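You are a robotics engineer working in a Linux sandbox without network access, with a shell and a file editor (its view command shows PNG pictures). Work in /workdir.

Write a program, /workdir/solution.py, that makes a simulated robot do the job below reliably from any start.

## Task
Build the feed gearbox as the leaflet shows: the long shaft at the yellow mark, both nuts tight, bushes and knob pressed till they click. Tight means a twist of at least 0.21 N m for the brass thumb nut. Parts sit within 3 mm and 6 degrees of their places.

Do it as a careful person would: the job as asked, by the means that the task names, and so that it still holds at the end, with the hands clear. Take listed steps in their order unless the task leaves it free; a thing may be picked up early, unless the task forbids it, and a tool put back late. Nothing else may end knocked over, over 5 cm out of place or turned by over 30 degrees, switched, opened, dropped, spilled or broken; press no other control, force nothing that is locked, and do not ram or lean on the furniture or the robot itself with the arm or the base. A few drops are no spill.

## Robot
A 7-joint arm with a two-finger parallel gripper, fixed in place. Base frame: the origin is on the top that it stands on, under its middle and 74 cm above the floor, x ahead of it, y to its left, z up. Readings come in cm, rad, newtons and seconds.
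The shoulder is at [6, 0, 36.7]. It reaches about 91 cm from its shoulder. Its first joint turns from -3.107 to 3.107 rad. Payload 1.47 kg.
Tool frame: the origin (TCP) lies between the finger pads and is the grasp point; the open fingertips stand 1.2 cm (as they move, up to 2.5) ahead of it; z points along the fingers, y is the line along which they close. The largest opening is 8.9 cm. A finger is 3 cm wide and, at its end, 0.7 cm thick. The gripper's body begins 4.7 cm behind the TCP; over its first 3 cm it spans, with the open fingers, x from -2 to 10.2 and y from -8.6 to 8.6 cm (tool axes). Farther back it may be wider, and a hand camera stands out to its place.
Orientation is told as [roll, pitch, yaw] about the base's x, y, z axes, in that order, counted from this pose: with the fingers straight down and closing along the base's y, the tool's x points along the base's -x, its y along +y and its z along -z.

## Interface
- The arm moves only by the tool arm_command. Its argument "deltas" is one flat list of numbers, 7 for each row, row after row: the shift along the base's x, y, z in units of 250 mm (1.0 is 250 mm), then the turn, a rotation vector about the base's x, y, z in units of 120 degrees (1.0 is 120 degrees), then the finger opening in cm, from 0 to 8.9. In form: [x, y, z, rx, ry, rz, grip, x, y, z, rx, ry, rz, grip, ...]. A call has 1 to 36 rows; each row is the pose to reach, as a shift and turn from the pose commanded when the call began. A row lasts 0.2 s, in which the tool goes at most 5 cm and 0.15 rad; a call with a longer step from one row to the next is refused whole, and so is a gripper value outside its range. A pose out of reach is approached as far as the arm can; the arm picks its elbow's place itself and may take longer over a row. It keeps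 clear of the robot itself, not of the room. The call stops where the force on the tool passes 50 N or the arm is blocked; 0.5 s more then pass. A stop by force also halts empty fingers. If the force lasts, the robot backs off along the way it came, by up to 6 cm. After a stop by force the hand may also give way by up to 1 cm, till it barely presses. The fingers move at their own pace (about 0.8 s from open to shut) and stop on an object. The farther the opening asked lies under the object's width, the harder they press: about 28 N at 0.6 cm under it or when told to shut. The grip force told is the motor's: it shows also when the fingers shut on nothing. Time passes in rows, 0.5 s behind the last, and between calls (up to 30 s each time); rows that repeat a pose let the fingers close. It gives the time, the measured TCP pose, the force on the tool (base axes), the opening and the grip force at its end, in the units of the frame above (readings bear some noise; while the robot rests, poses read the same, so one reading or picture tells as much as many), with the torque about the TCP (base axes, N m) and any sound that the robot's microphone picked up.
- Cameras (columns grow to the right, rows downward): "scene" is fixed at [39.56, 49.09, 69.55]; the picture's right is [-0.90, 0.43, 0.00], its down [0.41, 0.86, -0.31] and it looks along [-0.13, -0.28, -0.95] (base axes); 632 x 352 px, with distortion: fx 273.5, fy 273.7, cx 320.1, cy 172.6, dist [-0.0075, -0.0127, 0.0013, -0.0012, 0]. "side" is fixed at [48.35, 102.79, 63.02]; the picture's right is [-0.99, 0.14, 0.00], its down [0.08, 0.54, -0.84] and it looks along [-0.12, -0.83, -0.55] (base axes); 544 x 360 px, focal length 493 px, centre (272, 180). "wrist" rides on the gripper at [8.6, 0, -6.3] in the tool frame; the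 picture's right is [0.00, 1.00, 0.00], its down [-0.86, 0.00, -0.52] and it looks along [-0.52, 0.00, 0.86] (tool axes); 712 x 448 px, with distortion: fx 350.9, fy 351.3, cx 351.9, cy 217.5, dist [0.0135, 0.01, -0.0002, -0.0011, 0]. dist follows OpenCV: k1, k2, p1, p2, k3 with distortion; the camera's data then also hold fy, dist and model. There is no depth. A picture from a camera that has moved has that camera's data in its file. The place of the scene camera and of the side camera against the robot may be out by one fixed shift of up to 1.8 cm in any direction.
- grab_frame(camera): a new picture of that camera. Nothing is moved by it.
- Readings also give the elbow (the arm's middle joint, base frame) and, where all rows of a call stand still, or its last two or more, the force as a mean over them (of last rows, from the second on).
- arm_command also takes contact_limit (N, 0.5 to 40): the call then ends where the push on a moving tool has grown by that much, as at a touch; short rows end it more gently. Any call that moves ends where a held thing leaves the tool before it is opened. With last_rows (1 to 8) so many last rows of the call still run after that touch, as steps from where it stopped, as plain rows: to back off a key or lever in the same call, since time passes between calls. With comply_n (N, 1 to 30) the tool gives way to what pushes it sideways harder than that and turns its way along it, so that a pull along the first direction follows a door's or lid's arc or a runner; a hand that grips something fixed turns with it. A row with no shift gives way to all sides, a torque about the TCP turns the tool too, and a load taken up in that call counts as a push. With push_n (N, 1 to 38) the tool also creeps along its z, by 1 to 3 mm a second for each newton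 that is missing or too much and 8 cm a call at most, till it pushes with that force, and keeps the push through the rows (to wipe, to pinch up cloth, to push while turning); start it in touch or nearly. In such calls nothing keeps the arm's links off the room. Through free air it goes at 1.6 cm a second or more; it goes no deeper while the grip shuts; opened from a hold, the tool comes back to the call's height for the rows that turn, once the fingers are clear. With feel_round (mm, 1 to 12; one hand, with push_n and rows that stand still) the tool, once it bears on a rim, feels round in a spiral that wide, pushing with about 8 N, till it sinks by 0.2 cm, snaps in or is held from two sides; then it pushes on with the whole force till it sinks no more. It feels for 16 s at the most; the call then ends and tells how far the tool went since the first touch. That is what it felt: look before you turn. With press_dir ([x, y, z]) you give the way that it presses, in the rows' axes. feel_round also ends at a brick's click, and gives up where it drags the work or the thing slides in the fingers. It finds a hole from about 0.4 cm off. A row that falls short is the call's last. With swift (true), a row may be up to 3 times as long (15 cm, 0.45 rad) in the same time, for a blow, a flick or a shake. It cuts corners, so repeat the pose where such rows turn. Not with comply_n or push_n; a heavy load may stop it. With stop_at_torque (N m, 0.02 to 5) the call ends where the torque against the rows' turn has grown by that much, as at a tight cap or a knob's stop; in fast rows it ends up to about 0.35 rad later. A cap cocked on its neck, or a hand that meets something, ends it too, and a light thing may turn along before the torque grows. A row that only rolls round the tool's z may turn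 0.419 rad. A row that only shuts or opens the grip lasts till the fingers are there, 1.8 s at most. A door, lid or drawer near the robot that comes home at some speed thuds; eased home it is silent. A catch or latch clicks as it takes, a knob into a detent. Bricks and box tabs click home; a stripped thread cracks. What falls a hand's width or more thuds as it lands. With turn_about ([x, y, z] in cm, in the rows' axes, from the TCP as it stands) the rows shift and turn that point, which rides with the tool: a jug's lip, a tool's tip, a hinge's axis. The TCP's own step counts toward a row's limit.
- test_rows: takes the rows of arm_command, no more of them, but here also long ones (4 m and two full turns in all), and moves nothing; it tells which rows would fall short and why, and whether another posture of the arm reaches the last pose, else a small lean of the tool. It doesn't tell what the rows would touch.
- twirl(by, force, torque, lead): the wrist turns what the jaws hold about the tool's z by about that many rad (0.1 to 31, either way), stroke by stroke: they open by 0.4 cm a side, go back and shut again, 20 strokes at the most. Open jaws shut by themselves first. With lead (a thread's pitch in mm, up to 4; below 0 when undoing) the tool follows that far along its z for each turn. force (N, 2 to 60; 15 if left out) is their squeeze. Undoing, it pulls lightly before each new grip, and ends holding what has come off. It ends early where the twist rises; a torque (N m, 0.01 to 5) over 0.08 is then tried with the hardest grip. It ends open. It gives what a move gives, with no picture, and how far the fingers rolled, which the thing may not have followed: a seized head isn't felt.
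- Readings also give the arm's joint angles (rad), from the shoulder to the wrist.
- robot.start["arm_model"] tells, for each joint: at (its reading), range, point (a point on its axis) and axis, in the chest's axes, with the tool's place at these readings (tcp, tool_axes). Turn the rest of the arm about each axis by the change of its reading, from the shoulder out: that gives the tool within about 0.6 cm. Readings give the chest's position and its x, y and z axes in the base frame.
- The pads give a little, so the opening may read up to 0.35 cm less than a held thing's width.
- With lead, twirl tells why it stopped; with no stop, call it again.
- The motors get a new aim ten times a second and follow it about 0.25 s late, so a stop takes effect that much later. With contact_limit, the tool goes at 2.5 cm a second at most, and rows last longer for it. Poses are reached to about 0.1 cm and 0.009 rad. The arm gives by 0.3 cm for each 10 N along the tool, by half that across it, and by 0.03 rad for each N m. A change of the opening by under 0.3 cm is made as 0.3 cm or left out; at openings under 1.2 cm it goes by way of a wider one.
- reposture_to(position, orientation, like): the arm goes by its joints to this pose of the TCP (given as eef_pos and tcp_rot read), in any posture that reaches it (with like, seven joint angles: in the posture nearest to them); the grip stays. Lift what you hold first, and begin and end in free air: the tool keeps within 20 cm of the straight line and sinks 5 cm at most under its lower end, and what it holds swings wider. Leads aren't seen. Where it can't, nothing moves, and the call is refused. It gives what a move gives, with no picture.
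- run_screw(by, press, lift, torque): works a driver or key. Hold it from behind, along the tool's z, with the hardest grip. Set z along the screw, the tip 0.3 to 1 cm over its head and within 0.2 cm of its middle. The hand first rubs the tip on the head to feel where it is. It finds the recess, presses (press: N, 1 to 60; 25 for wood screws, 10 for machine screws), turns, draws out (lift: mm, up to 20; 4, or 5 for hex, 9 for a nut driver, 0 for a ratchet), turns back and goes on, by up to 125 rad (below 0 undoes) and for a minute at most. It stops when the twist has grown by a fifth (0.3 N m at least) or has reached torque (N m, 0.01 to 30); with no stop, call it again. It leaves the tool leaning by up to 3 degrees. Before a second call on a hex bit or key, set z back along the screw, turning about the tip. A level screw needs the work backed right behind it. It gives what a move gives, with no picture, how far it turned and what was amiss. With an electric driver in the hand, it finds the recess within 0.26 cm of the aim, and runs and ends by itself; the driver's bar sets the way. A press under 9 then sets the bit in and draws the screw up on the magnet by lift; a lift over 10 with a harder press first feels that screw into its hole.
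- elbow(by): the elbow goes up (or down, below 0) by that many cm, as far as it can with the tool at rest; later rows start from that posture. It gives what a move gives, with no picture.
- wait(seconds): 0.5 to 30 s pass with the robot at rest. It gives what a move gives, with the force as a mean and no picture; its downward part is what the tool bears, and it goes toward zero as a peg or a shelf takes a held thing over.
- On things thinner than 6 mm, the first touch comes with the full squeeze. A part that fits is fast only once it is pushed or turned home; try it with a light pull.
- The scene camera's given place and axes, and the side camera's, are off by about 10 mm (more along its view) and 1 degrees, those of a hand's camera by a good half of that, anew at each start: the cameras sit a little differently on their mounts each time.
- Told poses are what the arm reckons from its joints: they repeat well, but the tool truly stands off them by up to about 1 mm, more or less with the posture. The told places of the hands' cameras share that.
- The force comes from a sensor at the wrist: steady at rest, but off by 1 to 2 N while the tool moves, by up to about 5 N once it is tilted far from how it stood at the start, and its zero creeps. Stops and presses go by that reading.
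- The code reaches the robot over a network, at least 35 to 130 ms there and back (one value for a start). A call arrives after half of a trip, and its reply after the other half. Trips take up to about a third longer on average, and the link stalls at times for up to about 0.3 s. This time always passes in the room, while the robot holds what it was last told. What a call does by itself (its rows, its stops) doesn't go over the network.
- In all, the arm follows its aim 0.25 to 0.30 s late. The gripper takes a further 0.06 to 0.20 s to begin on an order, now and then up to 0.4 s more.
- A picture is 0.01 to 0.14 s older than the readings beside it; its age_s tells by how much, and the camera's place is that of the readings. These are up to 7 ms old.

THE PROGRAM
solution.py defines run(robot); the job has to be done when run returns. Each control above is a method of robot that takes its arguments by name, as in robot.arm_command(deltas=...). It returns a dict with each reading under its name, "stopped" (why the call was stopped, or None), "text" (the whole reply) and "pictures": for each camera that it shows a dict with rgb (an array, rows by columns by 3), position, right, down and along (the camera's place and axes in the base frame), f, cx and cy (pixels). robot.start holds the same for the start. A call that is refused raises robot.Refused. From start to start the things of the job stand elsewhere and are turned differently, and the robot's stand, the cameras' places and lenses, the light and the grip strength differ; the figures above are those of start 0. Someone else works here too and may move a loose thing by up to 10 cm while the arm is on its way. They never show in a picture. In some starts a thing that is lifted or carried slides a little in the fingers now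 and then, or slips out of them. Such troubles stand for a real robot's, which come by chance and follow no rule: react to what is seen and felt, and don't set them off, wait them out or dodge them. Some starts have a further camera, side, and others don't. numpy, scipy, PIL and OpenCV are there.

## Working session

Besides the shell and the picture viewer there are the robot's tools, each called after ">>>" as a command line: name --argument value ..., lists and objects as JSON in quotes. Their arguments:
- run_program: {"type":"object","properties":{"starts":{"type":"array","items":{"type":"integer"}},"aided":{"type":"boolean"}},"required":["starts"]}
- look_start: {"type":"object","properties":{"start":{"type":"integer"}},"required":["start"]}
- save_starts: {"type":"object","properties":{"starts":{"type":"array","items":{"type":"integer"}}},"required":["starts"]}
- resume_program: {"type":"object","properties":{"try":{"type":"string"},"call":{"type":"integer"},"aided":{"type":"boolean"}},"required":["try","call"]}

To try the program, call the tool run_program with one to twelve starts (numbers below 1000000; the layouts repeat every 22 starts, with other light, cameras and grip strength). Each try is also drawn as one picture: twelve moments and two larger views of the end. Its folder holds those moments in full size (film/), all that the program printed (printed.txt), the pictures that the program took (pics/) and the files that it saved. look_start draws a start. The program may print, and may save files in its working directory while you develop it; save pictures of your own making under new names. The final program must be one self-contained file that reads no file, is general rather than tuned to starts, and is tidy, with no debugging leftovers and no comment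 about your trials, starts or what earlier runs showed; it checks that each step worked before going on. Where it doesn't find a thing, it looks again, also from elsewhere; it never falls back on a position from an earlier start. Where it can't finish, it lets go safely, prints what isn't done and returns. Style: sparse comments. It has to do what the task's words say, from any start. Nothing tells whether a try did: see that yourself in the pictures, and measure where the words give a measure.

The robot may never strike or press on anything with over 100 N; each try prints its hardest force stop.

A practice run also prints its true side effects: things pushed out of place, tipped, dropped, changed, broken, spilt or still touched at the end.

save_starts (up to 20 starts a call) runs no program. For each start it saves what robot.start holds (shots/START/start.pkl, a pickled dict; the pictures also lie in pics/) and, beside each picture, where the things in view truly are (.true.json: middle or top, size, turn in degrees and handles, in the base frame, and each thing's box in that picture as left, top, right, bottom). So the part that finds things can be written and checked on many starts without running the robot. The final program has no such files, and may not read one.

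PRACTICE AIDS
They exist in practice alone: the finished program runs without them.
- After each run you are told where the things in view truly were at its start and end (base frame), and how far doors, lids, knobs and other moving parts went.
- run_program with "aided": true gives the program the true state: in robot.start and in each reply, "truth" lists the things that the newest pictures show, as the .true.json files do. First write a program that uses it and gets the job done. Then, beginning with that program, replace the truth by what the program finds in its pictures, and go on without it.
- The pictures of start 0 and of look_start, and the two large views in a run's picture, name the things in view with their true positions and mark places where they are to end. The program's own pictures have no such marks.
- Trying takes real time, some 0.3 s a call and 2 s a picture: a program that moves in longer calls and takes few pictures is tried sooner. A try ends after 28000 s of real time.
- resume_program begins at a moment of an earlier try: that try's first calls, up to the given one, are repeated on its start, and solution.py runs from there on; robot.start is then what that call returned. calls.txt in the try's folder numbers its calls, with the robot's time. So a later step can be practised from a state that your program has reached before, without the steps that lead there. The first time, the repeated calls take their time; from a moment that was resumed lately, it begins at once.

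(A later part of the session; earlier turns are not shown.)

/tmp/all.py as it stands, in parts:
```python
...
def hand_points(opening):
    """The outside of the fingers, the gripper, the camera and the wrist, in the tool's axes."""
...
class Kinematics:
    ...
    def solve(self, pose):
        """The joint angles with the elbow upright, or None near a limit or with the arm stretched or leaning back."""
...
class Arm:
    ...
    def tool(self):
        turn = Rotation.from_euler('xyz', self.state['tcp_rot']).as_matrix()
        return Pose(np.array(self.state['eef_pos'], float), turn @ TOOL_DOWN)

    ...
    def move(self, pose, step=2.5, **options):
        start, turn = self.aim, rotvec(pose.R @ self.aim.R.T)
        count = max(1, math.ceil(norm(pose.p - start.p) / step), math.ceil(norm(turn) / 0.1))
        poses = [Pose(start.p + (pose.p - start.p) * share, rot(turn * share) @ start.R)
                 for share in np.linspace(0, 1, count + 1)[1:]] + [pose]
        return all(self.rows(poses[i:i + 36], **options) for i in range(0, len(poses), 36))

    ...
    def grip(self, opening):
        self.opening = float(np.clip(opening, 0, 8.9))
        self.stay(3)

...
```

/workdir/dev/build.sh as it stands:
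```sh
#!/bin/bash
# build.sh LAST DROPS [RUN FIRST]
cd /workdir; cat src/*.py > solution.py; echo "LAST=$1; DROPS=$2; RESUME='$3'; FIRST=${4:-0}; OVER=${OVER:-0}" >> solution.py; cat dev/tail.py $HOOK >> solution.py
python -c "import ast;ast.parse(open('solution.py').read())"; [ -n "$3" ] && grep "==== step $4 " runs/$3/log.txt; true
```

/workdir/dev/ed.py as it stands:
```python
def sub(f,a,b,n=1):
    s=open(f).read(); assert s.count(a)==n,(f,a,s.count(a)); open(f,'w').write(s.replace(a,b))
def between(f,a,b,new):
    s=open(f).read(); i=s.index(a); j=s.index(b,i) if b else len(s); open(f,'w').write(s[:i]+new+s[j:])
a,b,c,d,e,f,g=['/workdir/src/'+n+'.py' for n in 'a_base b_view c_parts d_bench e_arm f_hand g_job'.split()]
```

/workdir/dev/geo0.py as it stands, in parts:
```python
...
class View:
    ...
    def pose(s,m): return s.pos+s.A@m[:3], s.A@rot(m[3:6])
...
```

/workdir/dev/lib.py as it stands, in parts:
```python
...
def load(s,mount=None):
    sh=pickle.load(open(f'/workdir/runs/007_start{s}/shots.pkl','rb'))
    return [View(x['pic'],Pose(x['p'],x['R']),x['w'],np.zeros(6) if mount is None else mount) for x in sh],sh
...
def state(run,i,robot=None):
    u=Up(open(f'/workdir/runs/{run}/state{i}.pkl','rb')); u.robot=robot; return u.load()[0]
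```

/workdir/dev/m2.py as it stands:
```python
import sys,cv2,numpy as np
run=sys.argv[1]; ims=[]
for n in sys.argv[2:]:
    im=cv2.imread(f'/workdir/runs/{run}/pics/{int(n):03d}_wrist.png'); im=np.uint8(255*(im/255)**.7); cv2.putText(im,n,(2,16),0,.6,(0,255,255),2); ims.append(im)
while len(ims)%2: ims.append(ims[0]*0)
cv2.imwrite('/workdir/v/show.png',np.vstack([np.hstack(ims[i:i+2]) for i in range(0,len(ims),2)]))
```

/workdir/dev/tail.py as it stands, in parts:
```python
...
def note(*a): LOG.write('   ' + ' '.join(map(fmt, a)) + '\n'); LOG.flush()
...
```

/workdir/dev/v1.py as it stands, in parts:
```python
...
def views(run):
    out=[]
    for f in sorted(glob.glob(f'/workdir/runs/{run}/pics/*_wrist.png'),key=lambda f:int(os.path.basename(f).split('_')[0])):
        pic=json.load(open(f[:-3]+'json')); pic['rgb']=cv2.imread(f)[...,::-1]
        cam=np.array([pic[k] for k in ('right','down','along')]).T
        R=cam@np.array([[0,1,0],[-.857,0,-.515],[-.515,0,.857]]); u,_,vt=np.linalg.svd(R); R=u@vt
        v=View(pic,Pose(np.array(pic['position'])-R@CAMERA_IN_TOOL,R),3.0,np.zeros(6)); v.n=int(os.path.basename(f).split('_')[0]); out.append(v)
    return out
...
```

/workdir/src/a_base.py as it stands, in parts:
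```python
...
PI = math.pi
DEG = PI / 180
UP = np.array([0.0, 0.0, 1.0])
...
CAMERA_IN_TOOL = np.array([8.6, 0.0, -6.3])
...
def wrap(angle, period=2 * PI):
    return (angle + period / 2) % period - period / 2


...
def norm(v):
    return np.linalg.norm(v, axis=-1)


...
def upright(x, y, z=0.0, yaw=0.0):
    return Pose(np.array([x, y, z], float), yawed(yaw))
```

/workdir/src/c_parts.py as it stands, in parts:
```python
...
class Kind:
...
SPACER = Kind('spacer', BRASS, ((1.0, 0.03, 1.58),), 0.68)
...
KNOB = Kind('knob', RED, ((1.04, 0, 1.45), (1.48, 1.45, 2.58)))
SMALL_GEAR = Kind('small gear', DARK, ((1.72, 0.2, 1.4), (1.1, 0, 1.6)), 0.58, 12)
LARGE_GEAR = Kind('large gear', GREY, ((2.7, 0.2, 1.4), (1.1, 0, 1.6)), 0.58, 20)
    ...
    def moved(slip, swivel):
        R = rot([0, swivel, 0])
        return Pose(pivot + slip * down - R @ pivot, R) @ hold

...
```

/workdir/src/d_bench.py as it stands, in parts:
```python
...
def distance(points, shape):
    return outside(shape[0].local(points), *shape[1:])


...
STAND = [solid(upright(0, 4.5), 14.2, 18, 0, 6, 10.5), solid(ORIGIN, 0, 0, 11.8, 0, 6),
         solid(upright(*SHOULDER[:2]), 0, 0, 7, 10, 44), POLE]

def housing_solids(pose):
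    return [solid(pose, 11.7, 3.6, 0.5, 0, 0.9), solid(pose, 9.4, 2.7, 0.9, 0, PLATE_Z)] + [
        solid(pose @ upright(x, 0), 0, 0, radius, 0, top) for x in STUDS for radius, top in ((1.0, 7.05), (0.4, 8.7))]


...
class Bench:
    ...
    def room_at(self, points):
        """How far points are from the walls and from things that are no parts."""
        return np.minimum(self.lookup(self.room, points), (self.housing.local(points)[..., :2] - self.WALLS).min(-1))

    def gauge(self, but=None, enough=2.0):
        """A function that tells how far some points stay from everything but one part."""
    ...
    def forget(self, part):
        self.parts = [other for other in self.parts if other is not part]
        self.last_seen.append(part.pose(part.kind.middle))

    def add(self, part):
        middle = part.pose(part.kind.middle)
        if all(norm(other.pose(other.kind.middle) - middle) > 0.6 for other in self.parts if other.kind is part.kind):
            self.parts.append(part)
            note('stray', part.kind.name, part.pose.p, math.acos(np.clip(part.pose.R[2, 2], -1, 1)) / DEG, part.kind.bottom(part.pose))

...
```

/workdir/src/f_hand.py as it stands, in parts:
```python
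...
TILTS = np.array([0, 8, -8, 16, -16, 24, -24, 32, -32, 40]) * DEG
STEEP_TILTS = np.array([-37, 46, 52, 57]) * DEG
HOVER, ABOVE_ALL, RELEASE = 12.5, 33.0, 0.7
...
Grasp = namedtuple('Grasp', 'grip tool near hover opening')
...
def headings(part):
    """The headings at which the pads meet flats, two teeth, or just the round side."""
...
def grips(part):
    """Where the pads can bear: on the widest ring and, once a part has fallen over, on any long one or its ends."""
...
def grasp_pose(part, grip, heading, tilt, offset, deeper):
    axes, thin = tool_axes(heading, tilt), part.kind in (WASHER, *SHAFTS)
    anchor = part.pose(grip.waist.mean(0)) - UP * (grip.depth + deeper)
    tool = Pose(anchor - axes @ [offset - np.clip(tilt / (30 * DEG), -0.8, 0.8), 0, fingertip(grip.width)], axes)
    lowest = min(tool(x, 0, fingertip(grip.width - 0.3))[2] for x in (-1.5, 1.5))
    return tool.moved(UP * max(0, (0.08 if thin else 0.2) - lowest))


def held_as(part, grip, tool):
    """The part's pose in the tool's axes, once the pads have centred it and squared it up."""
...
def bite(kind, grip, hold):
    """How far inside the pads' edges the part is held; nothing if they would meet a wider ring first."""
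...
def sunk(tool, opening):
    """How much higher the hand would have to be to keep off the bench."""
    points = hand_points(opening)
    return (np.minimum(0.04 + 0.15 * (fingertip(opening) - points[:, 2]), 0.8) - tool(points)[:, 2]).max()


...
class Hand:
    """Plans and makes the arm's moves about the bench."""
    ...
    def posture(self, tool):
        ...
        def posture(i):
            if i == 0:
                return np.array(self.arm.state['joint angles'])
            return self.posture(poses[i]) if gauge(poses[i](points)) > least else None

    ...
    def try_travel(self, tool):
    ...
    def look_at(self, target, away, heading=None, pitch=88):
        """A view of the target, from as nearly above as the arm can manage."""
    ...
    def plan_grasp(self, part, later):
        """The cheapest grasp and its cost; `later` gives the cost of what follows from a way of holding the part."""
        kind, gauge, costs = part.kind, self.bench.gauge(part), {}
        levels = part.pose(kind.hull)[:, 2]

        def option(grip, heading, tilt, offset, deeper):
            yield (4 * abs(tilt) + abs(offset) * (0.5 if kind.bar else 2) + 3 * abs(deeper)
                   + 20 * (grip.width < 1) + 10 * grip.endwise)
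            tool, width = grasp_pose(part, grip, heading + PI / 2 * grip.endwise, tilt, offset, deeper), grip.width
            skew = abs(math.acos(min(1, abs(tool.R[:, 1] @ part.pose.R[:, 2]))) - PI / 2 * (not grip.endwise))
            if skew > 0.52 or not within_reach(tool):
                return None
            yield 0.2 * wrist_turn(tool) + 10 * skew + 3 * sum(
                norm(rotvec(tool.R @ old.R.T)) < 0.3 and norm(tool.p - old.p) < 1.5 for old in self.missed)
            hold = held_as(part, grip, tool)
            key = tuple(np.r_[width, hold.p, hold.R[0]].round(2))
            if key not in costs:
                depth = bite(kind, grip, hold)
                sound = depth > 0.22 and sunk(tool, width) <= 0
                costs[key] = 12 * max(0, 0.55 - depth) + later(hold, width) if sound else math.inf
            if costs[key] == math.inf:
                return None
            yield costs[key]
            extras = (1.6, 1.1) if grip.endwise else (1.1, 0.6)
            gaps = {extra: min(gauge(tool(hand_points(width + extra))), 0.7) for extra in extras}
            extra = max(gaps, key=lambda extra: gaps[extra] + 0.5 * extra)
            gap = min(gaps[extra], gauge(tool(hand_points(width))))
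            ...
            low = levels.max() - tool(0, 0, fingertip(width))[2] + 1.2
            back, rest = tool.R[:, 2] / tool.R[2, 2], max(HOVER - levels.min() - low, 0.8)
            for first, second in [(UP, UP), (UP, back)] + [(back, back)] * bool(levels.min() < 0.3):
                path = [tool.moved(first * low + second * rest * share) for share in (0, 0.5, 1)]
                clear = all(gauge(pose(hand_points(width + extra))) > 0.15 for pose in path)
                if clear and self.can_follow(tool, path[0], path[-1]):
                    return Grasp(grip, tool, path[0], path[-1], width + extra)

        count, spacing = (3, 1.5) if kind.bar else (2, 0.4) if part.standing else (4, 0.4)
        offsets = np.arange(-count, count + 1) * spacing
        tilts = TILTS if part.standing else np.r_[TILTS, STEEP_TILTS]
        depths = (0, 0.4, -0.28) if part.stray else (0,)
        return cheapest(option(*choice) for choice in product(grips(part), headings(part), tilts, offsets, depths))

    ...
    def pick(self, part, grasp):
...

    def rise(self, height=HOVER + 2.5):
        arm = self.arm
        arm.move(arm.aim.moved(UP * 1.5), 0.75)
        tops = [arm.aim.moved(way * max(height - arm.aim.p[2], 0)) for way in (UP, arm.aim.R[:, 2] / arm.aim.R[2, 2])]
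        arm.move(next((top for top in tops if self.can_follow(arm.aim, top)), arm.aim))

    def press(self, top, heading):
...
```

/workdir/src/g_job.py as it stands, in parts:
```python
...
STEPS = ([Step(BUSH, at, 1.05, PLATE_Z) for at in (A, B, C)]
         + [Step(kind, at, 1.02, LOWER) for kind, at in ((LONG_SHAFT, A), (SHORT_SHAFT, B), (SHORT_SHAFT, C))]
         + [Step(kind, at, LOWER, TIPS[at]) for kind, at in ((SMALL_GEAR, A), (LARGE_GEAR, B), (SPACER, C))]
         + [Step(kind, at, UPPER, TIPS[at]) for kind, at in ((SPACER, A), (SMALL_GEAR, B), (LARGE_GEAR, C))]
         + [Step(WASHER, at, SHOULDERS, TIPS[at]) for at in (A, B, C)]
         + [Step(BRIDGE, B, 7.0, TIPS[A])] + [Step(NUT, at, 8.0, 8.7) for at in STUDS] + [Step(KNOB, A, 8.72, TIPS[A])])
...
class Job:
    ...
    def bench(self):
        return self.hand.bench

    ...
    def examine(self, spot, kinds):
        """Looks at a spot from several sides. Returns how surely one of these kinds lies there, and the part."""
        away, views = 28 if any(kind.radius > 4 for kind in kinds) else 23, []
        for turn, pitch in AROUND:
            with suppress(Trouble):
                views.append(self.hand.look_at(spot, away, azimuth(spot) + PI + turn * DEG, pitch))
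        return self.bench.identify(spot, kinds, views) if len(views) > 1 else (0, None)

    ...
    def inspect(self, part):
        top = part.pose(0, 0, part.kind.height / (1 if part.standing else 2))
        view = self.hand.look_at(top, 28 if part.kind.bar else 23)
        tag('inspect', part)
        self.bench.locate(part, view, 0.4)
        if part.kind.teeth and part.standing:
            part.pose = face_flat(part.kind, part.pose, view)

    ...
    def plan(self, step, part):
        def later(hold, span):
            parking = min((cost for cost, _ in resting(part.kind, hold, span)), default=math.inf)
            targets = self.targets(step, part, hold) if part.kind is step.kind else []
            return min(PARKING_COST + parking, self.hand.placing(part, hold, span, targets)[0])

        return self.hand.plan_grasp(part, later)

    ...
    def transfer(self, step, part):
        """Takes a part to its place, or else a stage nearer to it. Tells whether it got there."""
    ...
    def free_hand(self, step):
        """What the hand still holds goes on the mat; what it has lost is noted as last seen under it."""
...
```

```bash
cd /workdir; ls runs/036_start125/pics | grep png | sed 's/_wrist.png//g' | sort -n | tr '\n' ' '; echo; sed -n '385,720p' runs/036_start125/calls.txt | tr '\n' ';' | sed 's/ s arm_command/ac/g; s/ s reposture_to/REP/g; s/ s grab_frame/PIC/g' | cut -c1-5200
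```

```text
000 000_scene.png 000_side.png 006 010 013 017 021 025 028 032 036 040 043 047 051 055 062 072 110 116 125 148 153 170 174 177 180 184 189 199 220 226 234 243 246 252 260 269 272 277 286 293 297 302 310 321 324 330 343 346 349 352 355 358 361 364 369 372 375 378 382 387 399 403 406 409 412 415 418 421 424 427 431 434 437 443 451 461 464 470 478 485 488 495 505 512 515 521 529 539 542 548 555 558 561 564 567 570 573 576 580 583 586 594 597 600 603 607 610 613 617 620 623 627 635 638 641 644 647 651 654 657 660 663 667 675 678 681 685 689 692 695 698 701 704 708 716 719 723 726 730 733 736 739 742 745 749 757 760 764 767 770 773 776 779 782 785 789 797 800 803 807 811 814 817 820 823 826 830 838 841 844 847 850 853 857 860 863 866 870 878 881 884 887 891 894 897 900 904 907 911 919 922 925 928 931 934 937 940 943 946 950 959 962 965 968 971 974 977 980 983 986 990 998 1001 1005 1008 1011 1014 1017 1020 1023 1026 1030 1038 1041 1044 1047 1050 1053 1056 1060 1063 1066 1070 1078 1081 1084 1087 1091 1094 1097 1100 1103 1106 1110 1119 1122 1125 1128 1131 1134 1137 1140 1143 1146 1150 1158 
385 690.4REP;386 691.4ac;387 691.5PIC;388 709.1REP;389 710.1ac;390 710.1PIC;391 717.4REP;392 719.4ac;393 724.2ac;394 725.2ac;395 725.3PIC;396 726.4ac;397 728.4ac;398 730.0ac;399 731.8ac;400 733.6ac;401 735.5REP;402 736.5ac;403 736.5PIC;404 739.0ac;405 740.2ac;406 744.8ac;407 746.0ac;408 748.5ac;409 749.9ac;410 751.1ac;411 752.7ac;412 753.7ac;413 753.7PIC;414 755.6REP;415 756.6ac;416 756.7PIC;417 760.4REP;418 762.0ac;419 766.8ac;420 767.8ac;421 767.9PIC;422 768.9ac;423 771.1ac;424 773.3ac;425 775.1ac;426 776.9ac;427 778.8REP;428 779.8ac;429 779.9PIC;430 782.4ac;431 788.5ac;432 789.9ac;433 791.1ac;434 792.5ac;435 793.5ac;436 793.6PIC;437 797.0REP;438 798.0ac;439 798.1PIC;440 803.5REP;441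 805.1REP;442 806.5ac;443 811.4ac;444 812.4ac;445 812.4PIC;446 813.5ac;447 815.7ac;448 817.3ac;449 819.1ac;450 820.9ac;451 823.9REP;452 826.6REP;453 828.0REP;454 829.0ac;455 829.0PIC;456 830.5ac;457 837.5ac;458 838.9ac;459 840.1ac;460 841.5ac;461 842.5ac;462 842.6PIC;463 844.2REP;464 845.2ac;465 845.3PIC;466 847.4REP;467 849.0ac;468 853.8ac;469 854.8ac;470 854.9PIC;471 856.0ac;472 858.0ac;473 859.6ac;474 861.4ac;475 863.2ac;476 865.3REP;477 866.3ac;478 866.4PIC;479 868.6ac;480 869.6ac;481 872.6ac;482 873.6ac;483 876.0ac;484 878.0ac;485 879.2ac;486 880.6ac;487 881.6ac;488 881.7PIC;489 884.0REP;490 885.0ac;491 885.1PIC;492 900.6REP;493 902.2ac;494 907.3ac;495 908.3ac;496 908.3PIC;497 909.8ac;498 911.0ac;499 912.6ac;500 914.6ac;501 918.5REP;502 919.5ac;503 919.6PIC;504 922.3REP;505 923.3ac;506 923.4PIC;507 925.3REP;508 926.3ac;509 926.4PIC;510 928.0REP;511 929.0ac;512 929.1PIC;513 930.3REP;514 931.3ac;515 931.4PIC;516 933.2REP;517 934.2ac;518 934.2PIC;519 936.2REP;520 937.2ac;521 937.2PIC;522 942.2REP;523 943.2ac;524 943.3PIC;525 953.5REP;526 954.5ac;527 954.5PIC;528 956.3REP;529 957.3ac;530 957.3PIC;531 958.4REP;532 959.4ac;533 959.4PIC;534 972.5ac;535 973.8ac;536 974.8ac;537 976.2ac;538 979.9REP;539 980.9ac;540 981.0PIC;541 983.7REP;542 984.7ac;543 984.8PIC;544 986.7REP;545 987.7ac;546 987.8PIC;547 989.5REP;548 990.5ac;549 990.5PIC;550 992.4REP;551 994.2ac;552 995.2ac;553 995.2PIC;554 997.0REP;555 998.0ac;556 998.1PIC;557 1000.0REP;558 1001.0ac;559 1001.1PIC;560 1006.1REP;561 1007.1ac;562 1007.2PIC;563 1017.1REP;564 1018.1ac;565 1018.1PIC;566 1019.6REP;567 1020.6ac;568 1020.7PIC;569 1022.5REP;570 1023.6REP;571 1024.6ac;572 1024.7PIC;573 1037.0ac;574 1038.2ac;575 1039.2ac;576 1040.6ac;577 1044.7REP;578 1045.7ac;579 1045.8PIC;580 1048.5REP;581 1049.5ac;582 1049.5PIC;583 1051.5REP;584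 1052.5ac;585 1052.6PIC;586 1054.2REP;587 1055.4ac;588 1055.4PIC;589 1056.5REP;590 1057.5ac;591 1057.6PIC;592 1059.5REP;593 1060.5ac;594 1060.6PIC;595 1062.5REP;596 1063.5ac;597 1063.6PIC;598 1068.6REP;599 1069.6ac;600 1069.6PIC;601 1078.8REP;602 1079.8ac;603 1079.9PIC;604 1081.4REP;605 1082.4ac;606 1082.5PIC;607 1084.3REP;608 1085.4REP;609 1086.4ac;610 1086.5PIC;611 1097.9ac;612 1099.1ac;613 1100.1ac;614 1101.5ac;615 1105.6REP;616 1106.6ac;617 1106.7PIC;618 1109.4REP;619 1110.4ac;620 1110.5PIC;621 1112.4REP;622 1113.5ac;623 1113.5PIC;624 1115.2REP;625 1116.2ac;626 1116.2PIC;627 1117.3REP;628 1118.3ac;629 1119.3ac;630 1119.4PIC;631 1121.2REP;632 1122.2ac;633 1122.2PIC;634 1124.2REP;635 1125.2ac;636 1125.3PIC;637 1130.2REP;638 1131.2ac;639 1131.3PIC;640 1140.7REP;641 1141.7ac;642 1141.7PIC;643 1143.2REP;644 1144.2ac;645 1144.3PIC;646 1146.1REP;647 1147.2REP;648 1148.2ac;649 1148.3PIC;650 1161.1ac;651 1162.3ac;652 1163.4ac;653 1165.0ac;654 1169.1REP;655 1170.1ac;656 1170.2PIC;657 1172.9REP;658 1173.9ac;659 1173.9PIC;660 1175.9REP;661 1176.9ac;662 1177.0PIC;663 1178.8REP;664 1179.8ac;665 1179.8PIC;666 1180.9REP;667 1182.0ac;668 1183.0ac;669 1183.0PIC;670 1184.8REP;671 1185.8ac;672 1185.9PIC;673 1187.8REP;674 1188.8ac;675 1188.9PIC;676 1193.9REP;677 1194.9ac;678 1195.0PIC;679 1204.8REP;680 1205.8ac;681 1205.8PIC;682 1207.3REP;683 1208.3ac;684 1208.4PIC;685 1210.2REP;686 1211.3REP;687 1212.3ac;688 1212.4PIC;689 1225.0ac;690 1226.2ac;691 1227.2ac;692 1228.6ac;693 1232.8REP;694 1233.8ac;695 1233.8PIC;696 1236.5REP;697 1237.5ac;698 1237.6PIC;699 1239.5REP;700 1240.5ac;701 1240.6PIC;702 1242.3REP;703 1243.3ac;704 1243.3PIC;705 1244.6REP;706 1245.6ac;707 1245.7PIC;708 1247.6REP;709 1248.6ac;710 1248.6PIC;711 1250.6REP;712 1251.6ac;713 1251.7PIC;714 1256.6REP;715 1257.6ac;716 1257.7PIC;717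 1267.2REP;718 1268.2ac;719 1268.3PIC;720 1269.8REP;
```

View /workdir/runs/036_start125/film.png

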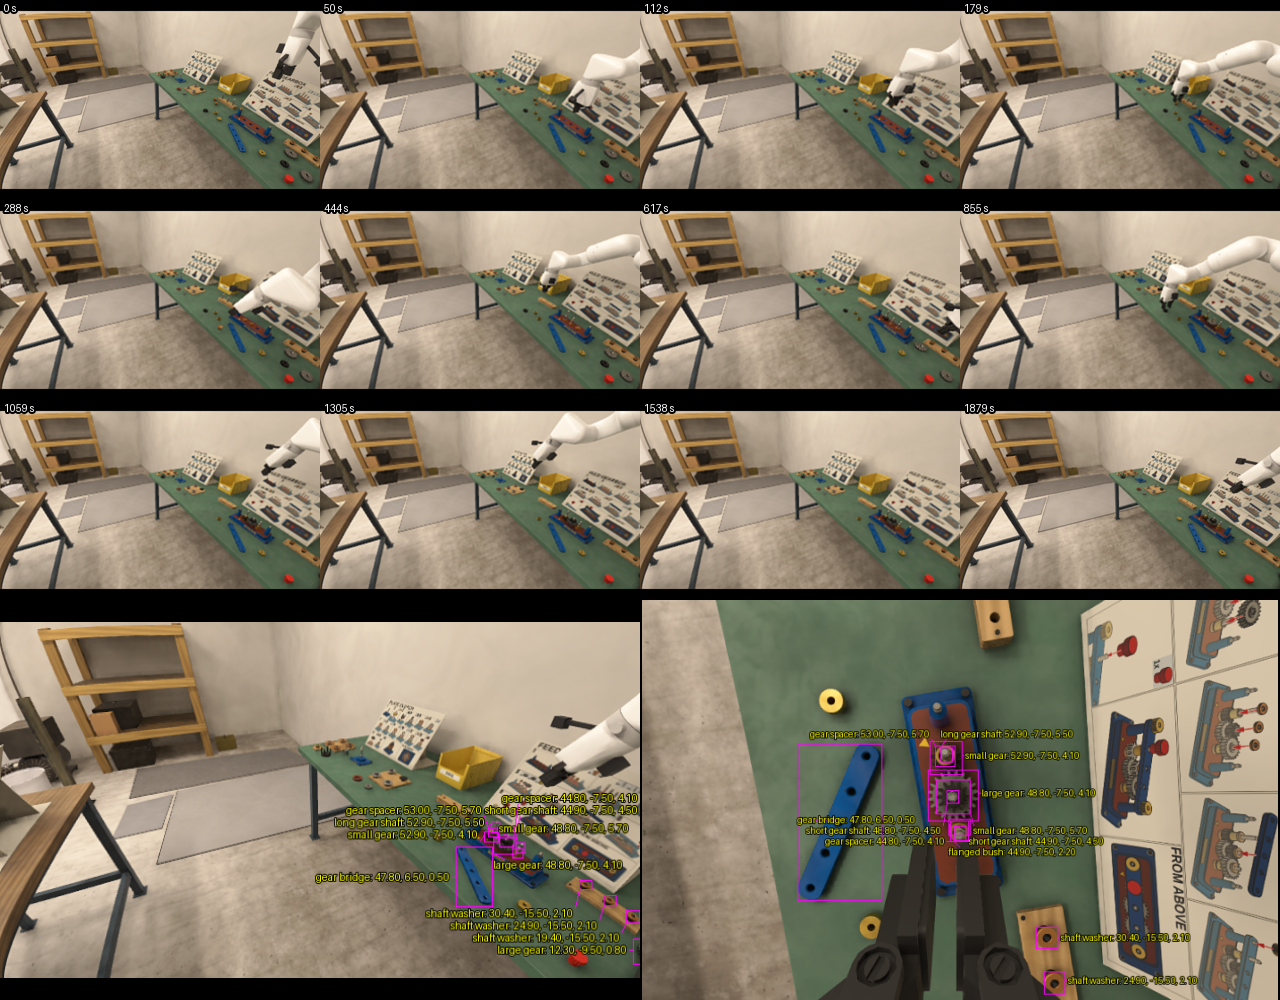

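```bash
cd /workdir; python3 dev/m2.py 036_start125 542 548 555 580 583 586 620 627; for n in 542 548 555 580 583 586 620 627; do python3 -c "import json;d=json.load(open('runs/036_start125/pics/${n}_wrist.json'));print($n,d['position'],d['along'])"; done
```

```text
542 [36.17, -4.11, 24.54] [-0.6106, 0.0859, -0.7872]
548 [28.63, -4.22, 7.11] [-0.7917, 0.2078, -0.5745]
555 [23.73, 4.54, 42.2] [0.0293, -0.0263, -0.9992]
580 [30.24, -0.56, 13.83] [-0.7257, -0.3798, -0.5737]
583 [23.8, -22.84, 16.3] [-0.4478, 0.5827, -0.6782]
586 [25.1, -20.08, 17.48] [-0.5034, 0.4611, -0.7308]
620 [29.75, -1.2, 14.06] [-0.7428, -0.3447, -0.5739]
627 [7.72, -27.52, 14.0] [0.2118, 0.7937, -0.5702]
```

View /workdir/v/show.png

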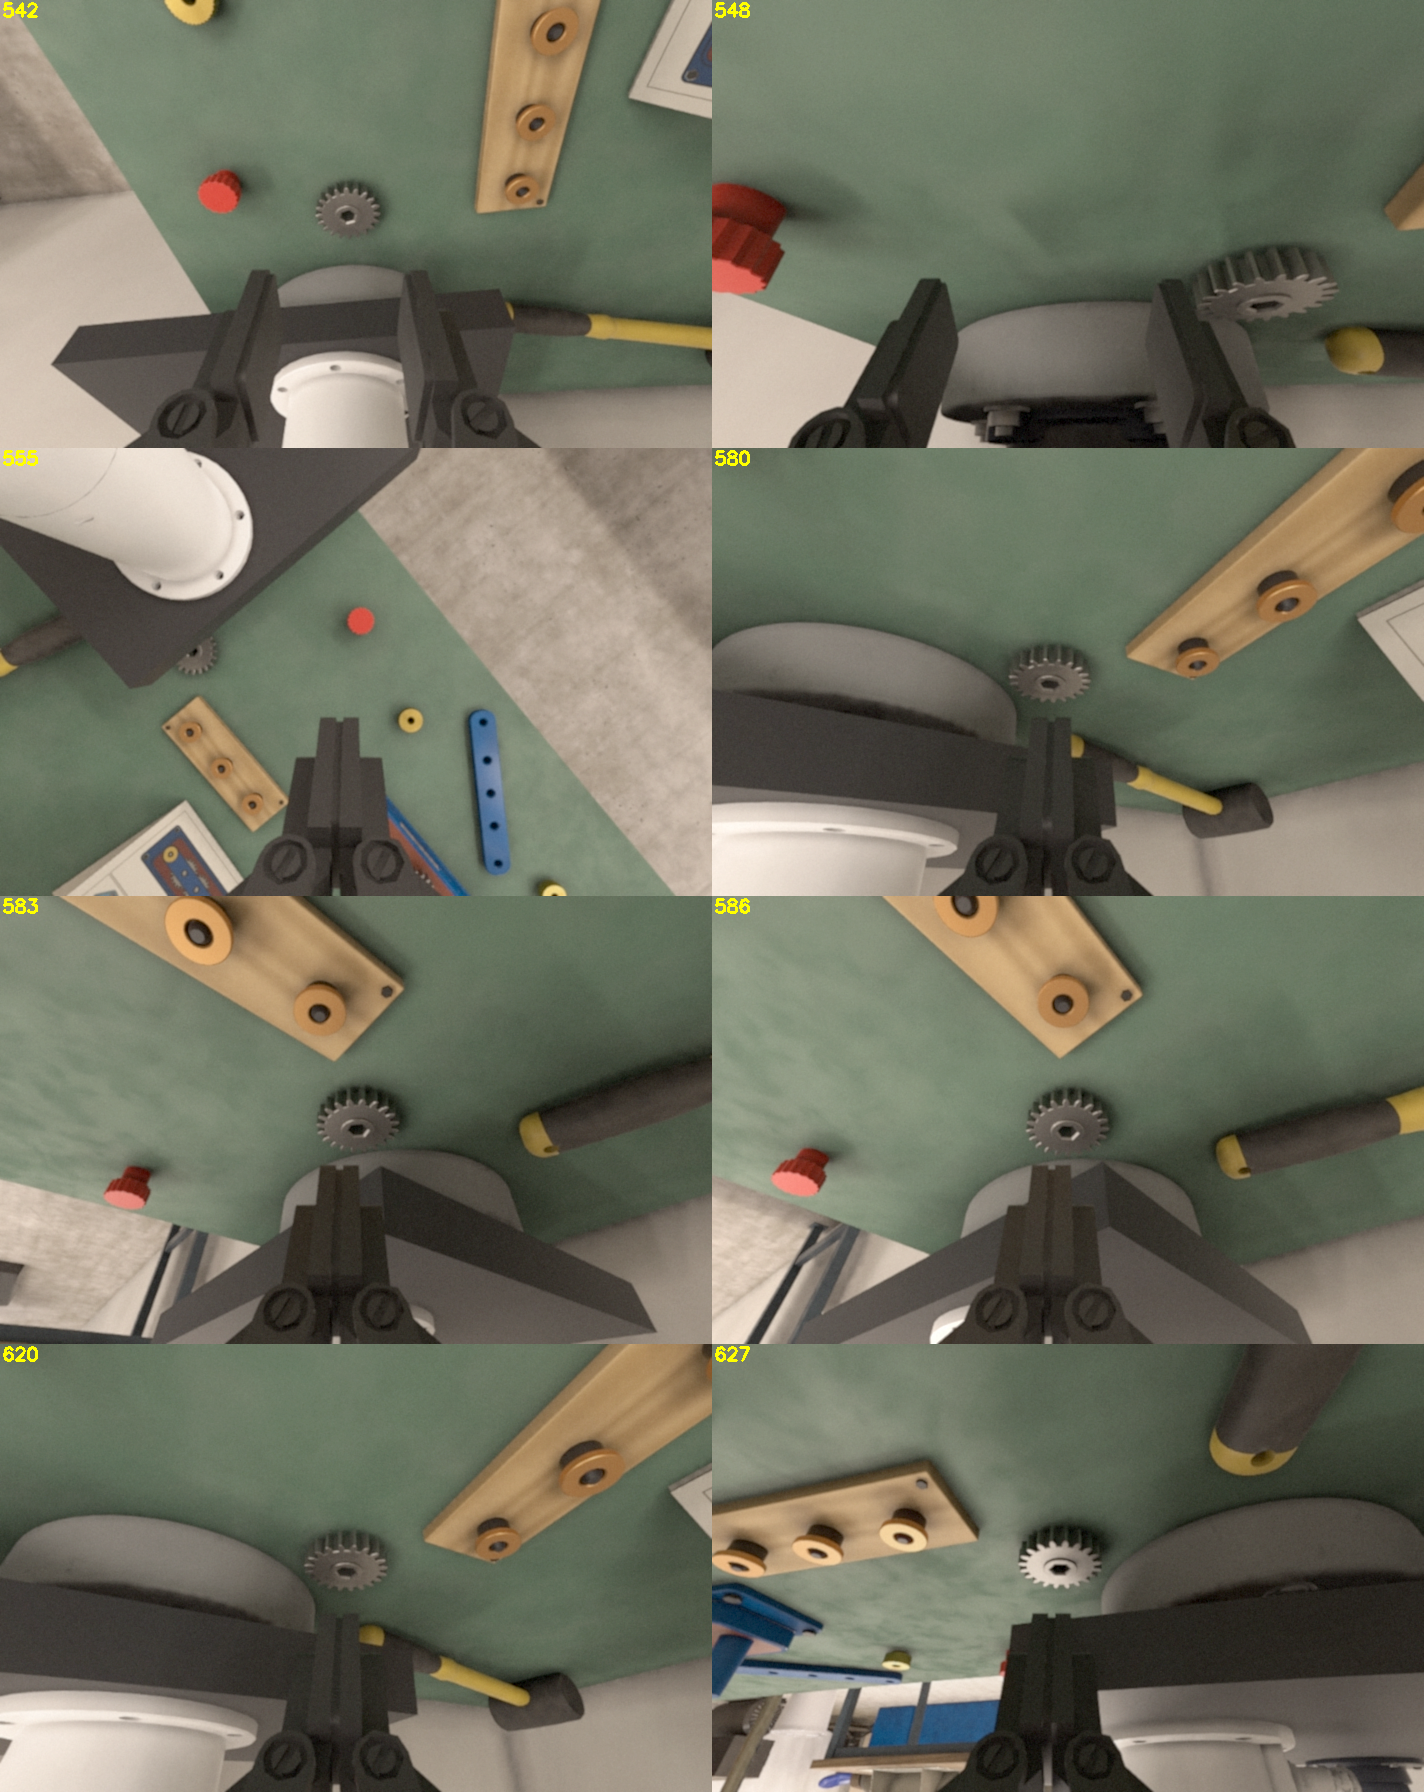

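```bash
cd /workdir; cat > /tmp/e3.py <<'EOF'
exec(open('/workdir/dev/ed.py').read())
sub(d,'''def housing_solids(pose):''','''def under_stand(points):
    """Whether the plate of the robot's stand hangs over any of these points."""
    points = np.atleast_2d(points)
    return bool(((distance(points * [1, 1, 0] + 8 * UP, STAND[0]) < 0.2) & (points[:, 2] < 10.5)).any())


def housing_solids(pose):''')
sub(g,"view = self.hand.look_at(top, 28 if part.kind.bar else 23)","view = self.hand.look_at(top, 28 if part.kind.bar else 23, pitch=45 if under_stand(top) else 88)")
sub(f,'''        count, spacing = (3, 1.5) if kind.bar else (2, 0.4) if part.standing else (4, 0.4)
''','''        plain = part.standing and not under_stand(part.pose.p)
        count, spacing = (3, 1.5) if kind.bar else (2, 0.4) if plain else (4, 0.4)
''')
sub(f,"tilts = TILTS if part.standing else np.r_[TILTS, STEEP_TILTS]","tilts = TILTS if plain else np.r_[TILTS, STEEP_TILTS]")
between(f,'''    def rise(self''','''        arm.move(next((top for top in tops''','''    def rise(self, height=HOVER + 2.5):
        arm, back = self.arm, self.arm.aim.R[:, 2] / self.arm.aim.R[2, 2]
        ways = [back] if under_stand(arm.aim(hand_points(round(arm.width, 1)))) else [UP, back]
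        arm.move(arm.aim.moved(ways[0] * 1.5), 0.75)
        tops = [arm.aim.moved(way * max(height - arm.aim.p[2], 0)) for way in ways]
''')
EOF
python3 /tmp/e3.py
cat > dev/f4.py <<'EOF'
exec(open('/workdir/dev/lib.py').read())
Hand.trail=[]; Job.bore_error=np.zeros(3); Hand.aside=0
cases=[('023_start59',LARGE_GEAR,12.3,-9.5),('022_start23',SPACER,13,-2),('023_start59',SPACER,11.5,-10),('022_start25',KNOB,12,12),('023_start59',SPACER,10,-12.5),('022_start23',LARGE_GEAR,13.5,8),('023_start59',LARGE_GEAR,10.5,-11),('022_start23',SMALL_GEAR,11,10),('023_start59',LARGE_GEAR,14.6,-5),('022_start23',LARGE_GEAR,15.5,0)]
for run,kind,x,y in cases[int(sys.argv[1])::2]:
    J=state(run,11 if run=='023_start59' and kind is LARGE_GEAR else 6); hand,arm,bench=J.hand,J.arm,J.bench; hand.trail=[]
    def jump(pose,q): arm.aim=pose; arm.state['joint angles']=q.tolist()
    arm.jump=jump; arm.look=lambda:None
    class Rb: Refused=KeyError
    arm.robot=Rb; arm.state['gripper_width']=0
    part=min((p for p in bench.parts if p.kind is kind and not p.fitted),key=lambda p:norm(p.pose.p-[x,y,0])); step=[s for s in STEPS if s.kind is kind][-1]
    bench.parts=[p for p in bench.parts if p is part or norm(p.pose.p-[x,y,0])>5]
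    part.pose=upright(x,y,0,0.2); part.stray=True; t=time.time(); top=part.pose(0,0,kind.height)
    try: hand.look_at(top,23,pitch=45 if under_stand(top) else 88); c=arm.aim(CAMERA_IN_TOOL)-top; lk=f'look {math.asin(c[2]/norm(c))/DEG:.0f}'
    except Trouble: lk='NOLOOK'
    J.targets=lambda *a:[]
    c,g=J.plan(step,part); s='NOGRASP'
    if g:
        h=held_as(part,g.grip,g.tool); s=f'{g.tool.p.round(1)} yaw {g.tool.yaw/DEG:.0f} tilt={math.asin(g.tool.R[2,0])/DEG:.0f} bite={bite(kind,g.grip,h):.2f} gap={bench.gauge(part)(g.tool(hand_points(g.opening))):.2f} near {g.near.p.round(1)} hover {g.hover.p.round(1)} route {hand.try_travel(g.hover)}'
    print(run,kind.name,x,y,lk,round(c,1),s,round(time.time()-t),flush=True)
EOF
(OMP_NUM_THREADS=1 timeout 100 python3 dev/f4.py 0 & OMP_NUM_THREADS=1 timeout 100 python3 dev/f4.py 1; wait)
```

```text
023_start59 large gear 12.3 -9.5 look 45 inf NOGRASP 40
022_start23 spacer 13 -2 look 33 inf NOGRASP 66
```

```bash
cd /workdir; cat > dev/f5.py <<'EOF'
exec(open('/workdir/dev/lib.py').read())
Hand.trail=[]; Job.bore_error=np.zeros(3); Hand.aside=0
J=state('023_start59',11); hand,arm,bench=J.hand,J.arm,J.bench; kind=LARGE_GEAR
print(arm.kinematics.limits.round(2).tolist())
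part=[p for p in bench.parts if p.kind is kind and not p.fitted][0]; x,y=12.3,-9.5
bench.parts=[p for p in bench.parts if p is part or norm(p.pose.p-[x,y,0])>5]
part.pose=upright(x,y,0,0.2); part.stray=True; grip=next(grips(part)); gauge=bench.gauge(part)
names=['plate','foot','col','pole']
for tilt in (-43,-37,-32,40,46,52,57,65):
  for hd in range(-120,61,18):
    h=(hd+(180 if tilt>0 else 0))*DEG; best=None
    for off in (-1.2,-0.8,-0.4,0,0.4,0.8,1.2,1.6):
        tool=grasp_pose(part,grip,h,tilt*DEG,off,0); b=bite(kind,grip,held_as(part,grip,tool))
        if b<0.22: continue
        P=tool(hand_points(6.0)); g=[distance(P,s).min() for s in STAND[:3]]; r=bench.room_at(P).min(); 
        rec=(round(gauge(P),2),off,round(b,2),np.round(g,1).tolist(),round(r,1),round(sunk(tool,5.4),2),tool)
        if best is None or rec[0]>best[0]: best=rec
    if best and best[0]>-1.0:
        q=arm.kinematics.solve(best[-1]); print(tilt,hd,best[:-1],None if q is None else q.round(1).tolist(),hand.posture(best[-1]) is not None)
EOF
OMP_NUM_THREADS=1 timeout 100 python3 dev/f5.py; grep -n "def fingertip" -A4 src/*.py
```

```text
[[-3.05, 3.05], [-2.02, 2.06], [-3.05, 3.05], [-0.05, 3.16], [-3.05, 3.05], [-1.66, 3.11], [-3.05, 3.05]]
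src/b_view.py:9:def fingertip(opening):
src/b_view.py-10-    """How far the fingertips stand ahead of the TCP."""
src/b_view.py-11-    return math.sqrt(5.5 ** 2 - (opening / 2 - 0.9035) ** 2) - 2.954
src/b_view.py-12-
src/b_view.py-13-
```

```bash
cd /workdir; sed -i 's/if best and best\[0\]>-1.0:/if best and (best[0]>-1.9 or hd==-12):/' dev/f5.py; OMP_NUM_THREADS=1 timeout 100 python3 dev/f5.py
```

```text
[[-3.05, 3.05], [-2.02, 2.06], [-3.05, 3.05], [-0.05, 3.16], [-3.05, 3.05], [-1.66, 3.11], [-3.05, 3.05]]
-43 -12 (np.float64(-4.67), 0, np.float64(0.5), [-2.2, -3.0, -4.7], np.float64(2.1), np.float64(1.35)) [-2.2, 0.5, 0.0, 3.0, 1.6, 0.7, -0.6] True
-37 -12 (np.float64(-4.69), 0.4, np.float64(0.78), [-2.2, -3.0, -4.7], np.float64(2.9), np.float64(-0.01)) [-1.9, 0.4, 0.0, 3.1, 1.9, 0.7, -0.6] False
-32 -12 (np.float64(-4.7), 0.4, np.float64(0.83), [-2.2, -2.9, -4.7], np.float64(3.6), np.float64(-0.2)) None False
40 -12 (np.float64(-4.69), -0.4, np.float64(0.74), [-2.2, -1.3, -4.7], np.float64(2.6), np.float64(-0.2)) [-2.0, 0.5, 0.0, 3.1, 1.8, 0.7, 2.6] False
46 -12 (np.float64(-4.65), 0.4, np.float64(0.26), [-2.2, -2.2, -4.6], np.float64(1.6), np.float64(-0.19)) [-2.3, 0.5, 0.0, 3.0, 1.5, 0.7, 2.6] True
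52 -12 (np.float64(-4.11), 0, np.float64(0.38), [-2.2, -3.0, -4.1], np.float64(1.2), np.float64(-0.19)) [-2.4, 0.6, 0.0, 2.9, 1.3, 0.7, 2.6] True
57 -12 (np.float64(-3.29), 0, np.float64(0.32), [-2.2, -2.9, -3.3], np.float64(0.8), np.float64(-0.19)) [-2.5, 0.7, 0.0, 2.9, 1.1, 0.8, 2.7] True
57 60 (np.float64(-1.84), -0.4, np.float64(0.5), [-1.8, -1.2, 2.5], np.float64(-0.7), np.float64(-0.19)) None False
65 -12 (np.float64(-2.99), -1.2, np.float64(0.41), [-2.1, -3.0, -2.3], np.float64(0.5), np.float64(-0.3)) [-2.6, 0.8, 0.0, 2.8, 0.9, 0.8, 2.8] True
65 60 (np.float64(-1.03), 0, np.float64(0.23), [-1.0, -1.0, 3.9], np.float64(-0.8), np.float64(0.33)) None False
```

```bash
cd /workdir; sed -i 's/180 if tilt>0 else 0/0 if tilt>0 else 180/; s/best\[0\]>-1.9 or hd==-12/best[0]>-0.9/' dev/f5.py; OMP_NUM_THREADS=1 timeout 100 python3 dev/f5.py | sed 's/np.float64//g'
```

```text
[[-3.05, 3.05], [-2.02, 2.06], [-3.05, 3.05], [-0.05, 3.16], [-3.05, 3.05], [-1.66, 3.11], [-3.05, 3.05]]
-43 -48 ((-0.88), -0.4, (0.3), [-0.9, 2.2, 6.6], (2.1), (1.35)) [-0.9, 0.5, -0.0, 2.7, -0.1, 0.7, 0.0] True
-43 -30 ((-0.41), -0.4, (0.3), [-0.4, 2.3, 5.9], (2.8), (1.35)) [-0.7, 0.5, -0.0, 2.7, -0.2, 0.7, 0.0] True
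-43 -12 ((-0.17), -0.4, (0.3), [-0.0, 1.3, 4.9], (7.0), (1.35)) [-0.6, 0.4, -0.0, 2.8, -0.4, 0.7, 0.0] True
-43 6 ((-0.05), -0.4, (0.3), [-0.1, 0.4, 3.1], (8.0), (1.35)) [-0.4, 0.4, -0.0, 2.8, -0.6, 0.7, 0.1] True
-37 -12 ((-0.59), -0.4, (0.4), [-0.6, 1.1, 4.0], (6.9), (-0.01)) [-0.7, 0.4, -0.0, 2.9, -0.5, 0.6, 0.1] True
-37 6 ((-0.64), -0.4, (0.4), [-0.6, 0.3, 2.1], (7.8), (-0.01)) [-0.5, 0.4, -0.0, 2.9, -0.7, 0.5, 0.1] True
-32 -12 ((-0.69), -0.8, (0.31), [-0.7, 1.3, 3.4], (7.1), (-0.2)) [-0.7, 0.3, -0.0, 2.9, -0.6, 0.5, 0.1] True
-32 6 ((-0.76), -0.8, (0.31), [-0.8, 0.4, 1.6], (8.1), (-0.2)) [-0.6, 0.3, -0.0, 2.9, -0.9, 0.5, 0.2] True
40 -30 ((-0.72), 0.4, (0.35), [-0.7, 2.2, 0.0], (6.3), (-0.2)) None False
40 -12 ((-0.37), 0.4, (0.35), [-0.4, 1.2, 0.2], (7.0), (-0.2)) None False
40 6 ((-0.34), 0.4, (0.35), [-0.3, 0.3, 1.0], (7.9), (-0.2)) None False
46 -84 ((-0.74), 0.4, (0.26), [-0.7, 0.3, 1.4], (2.0), (-0.19)) None False
46 -66 ((-0.78), 0.4, (0.26), [-0.8, 1.2, 1.9], (2.2), (-0.19)) None False
46 -48 ((-0.65), 0.4, (0.26), [-0.6, 2.3, 2.0], (3.3), (-0.19)) None False
46 -30 ((-0.54), 0, (0.46), [-0.5, 2.1, 1.1], (5.1), (-0.19)) None False
46 -12 ((0.06), 0.4, (0.26), [0.1, 1.3, 1.2], (7.1), (-0.19)) None False
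46 6 ((0.06), 0.4, (0.26), [0.1, 0.4, 1.4], (8.0), (-0.19)) None False
52 -84 ((-0.52), 0, (0.38), [-0.5, 0.3, 2.5], (1.9), (-0.19)) None False
52 -66 ((-0.48), 0, (0.38), [-0.5, 1.1, 3.2], (0.0), (-0.19)) None False
52 -48 ((-0.37), 0, (0.38), [-0.4, 2.2, 3.2], (1.2), (-0.19)) None False
52 -30 ((0.03), 0, (0.38), [0.0, 2.3, 2.6], (3.8), (-0.19)) None False
52 -12 ((0.26), 0, (0.38), [0.3, 1.2, 2.1], (6.6), (-0.19)) None False
52 6 ((0.26), 0, (0.38), [0.3, 0.4, 2.0], (8.0), (-0.19)) None False
52 24 ((-0.79), 0, (0.38), [-0.8, -0.2, 2.0], (9.0), (-0.19)) None False
57 -84 ((-0.23), -0.4, (0.5), [-0.2, 0.2, 3.6], (1.8), (-0.19)) None False
57 -66 ((-0.73), -1.2, (0.34), [-0.5, 0.6, 3.8], (-0.7), (-0.78)) None False
57 -48 ((-0.25), -0.8, (0.54), [-0.2, 1.9, 4.1], (0.0), (-0.44)) None False
57 -30 ((0.19), 0, (0.32), [0.2, 2.5, 3.8], (2.6), (-0.19)) None False
57 -12 ((0.65), 0, (0.32), [0.6, 1.4, 3.2], (6.0), (-0.19)) None False
57 6 ((0.49), 0, (0.32), [0.7, 0.5, 2.6], (8.1), (-0.19)) None False
57 24 ((-0.34), 0, (0.32), [-0.3, -0.1, 2.3], (9.2), (-0.19)) None False
65 -102 ((-0.52), -0.8, (0.42), [-0.5, -0.2, 4.6], (-0.3), (0.06)) None False
65 -84 ((0.39), 0, (0.23), [0.4, 0.6, 5.8], (1.8), (0.33)) None False
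65 -66 ((-0.8), -1.2, (0.41), [0.1, 1.0, 6.0], (-0.8), (-0.3)) None False
65 -48 ((-0.8), -1.2, (0.41), [0.3, 2.1, 6.1], (-0.8), (-0.3)) None False
65 -30 ((-0.14), -1.2, (0.41), [0.3, 2.3, 5.3], (1.8), (-0.3)) None False
65 -12 ((0.19), -1.2, (0.41), [0.5, 1.2, 4.5], (5.3), (-0.3)) None False
65 6 ((0.45), -0.8, (0.42), [0.9, 0.5, 3.7], (8.0), (0.06)) None False
65 24 ((0.11), 0, (0.23), [0.3, 0.1, 3.0], (9.4), (0.33)) None False
65 42 ((-0.8), 0, (0.23), [-0.8, -0.7, 1.1], (9.5), (0.33)) None False
```

```bash
cd /workdir; cat > /tmp/e4.py <<'EOF'
exec(open('/workdir/dev/ed.py').read())
sub(f,"        levels = part.pose(kind.hull)[:, 2]\n","        levels, covered = part.pose(kind.hull)[:, 2], under_stand(part.pose(kind.middle))\n")
sub(f,"sound = depth > 0.22 and sunk","sound = depth > (-0.05 * width if covered else 0.22) and sunk")
sub(f,"        plain = part.standing and not under_stand(part.pose.p)\n","        plain = part.standing and not covered\n")
EOF
python3 /tmp/e4.py
sed -i "s/('022_start23',SPACER,13,-2)/('022_start23',SPACER,13,-5)/" dev/f4.py
(OMP_NUM_THREADS=1 timeout 70 python3 dev/f4.py 0 & OMP_NUM_THREADS=1 timeout 70 python3 dev/f4.py 1; wait)
```

```text
022_start23 spacer 13 -5 look 33 10.7 [14.3 -5.   3.2] yaw 180 tilt=-32 bite=0.50 gap=0.20 near [15.5 -5.   4.9] hover [22.1 -5.  15.6] route True 48
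023_start59 large gear 12.3 -9.5 look 45 20.6 [14.3 -9.4  2.9] yaw -178 tilt=-37 bite=-0.18 gap=0.27 near [15.5 -9.4  4.6] hover [23.7 -9.  15.4] route True 50
```

```bash
cd /workdir; cat > dev/hook4.py <<'EOF'
def do(job, step):
    arm, hand, bench = job.arm, job.hand, job.bench
    kind, spot = (LARGE_GEAR, [12.3, -9.5]) if bench.housing.p[1] < 0 else (SPACER, [13, -5])
    st = next(s for s in STEPS if s.kind is kind); Job.targets = lambda *a: []
    part = min((p for p in bench.parts if p.kind is kind), key=lambda p: norm(p.pose.p[:2] - spot))
    job.inspect(part); real = part.pose
    goal = upright(*spot, 0, real.yaw); grip = next(grips(part)); part.pose = goal
    h = min(headings(part), key=lambda h: abs(wrap(h - PI)))
    tool = grasp_pose(part, grip, h, -37 * DEG, 0.4 if kind.teeth else 0, 0); back = tool.R[:, 2] / tool.R[2, 2]; part.pose = real
    shift = real.p - goal.p
    hand.pick(part, Grasp(grip, tool.moved(shift), tool.moved(shift + 2.4 * back), tool.moved(shift + 12 * back), grip.width + 1.1))
    out = np.array([1.6, 0, 0]) * bool(kind.teeth)
    arm.move(tool.moved(12 * back + out)); arm.move(tool.moved(out + 0.05 * UP), 0.6, contact_limit=5)
    arm.grip(grip.width + 0.7); hand.held = None
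    if kind.teeth:
        arm.move(arm.aim.moved([6, 0, 0]), 0.6, contact_limit=5); arm.grip(0)
        low = arm.aim.moved(UP * (0.15 - arm.aim(hand_points(0))[:, 2].min())) if False else arm.aim.moved(UP * 0.35)
        arm.move(low); P = low(hand_points(0)); reach = P[P[:, 2] < 1.4][:, 0].min()
        arm.move(low.moved([spot[0] + 2.68 - reach, 0, 0]), 0.4, contact_limit=6)
    hand.rise(); arm.grip(0); bench.forget(part); note('PUT')
    score, part = job.examine(goal(kind.middle), [kind]); bench.add(part)
    for _ in range(3):
        try:
            job.transfer(st, part); break
        except Trouble as t:
            note('TROUBLE', t); bench.forget(part); job.free_hand(st); arm.grip(0)
            score, part = job.examine(part.pose(kind.middle), [kind]); bench.add(part)
Job.do = do
EOF
HOOK=dev/hook4.py dev/build.sh 1 0
```

```text
(no output)
```

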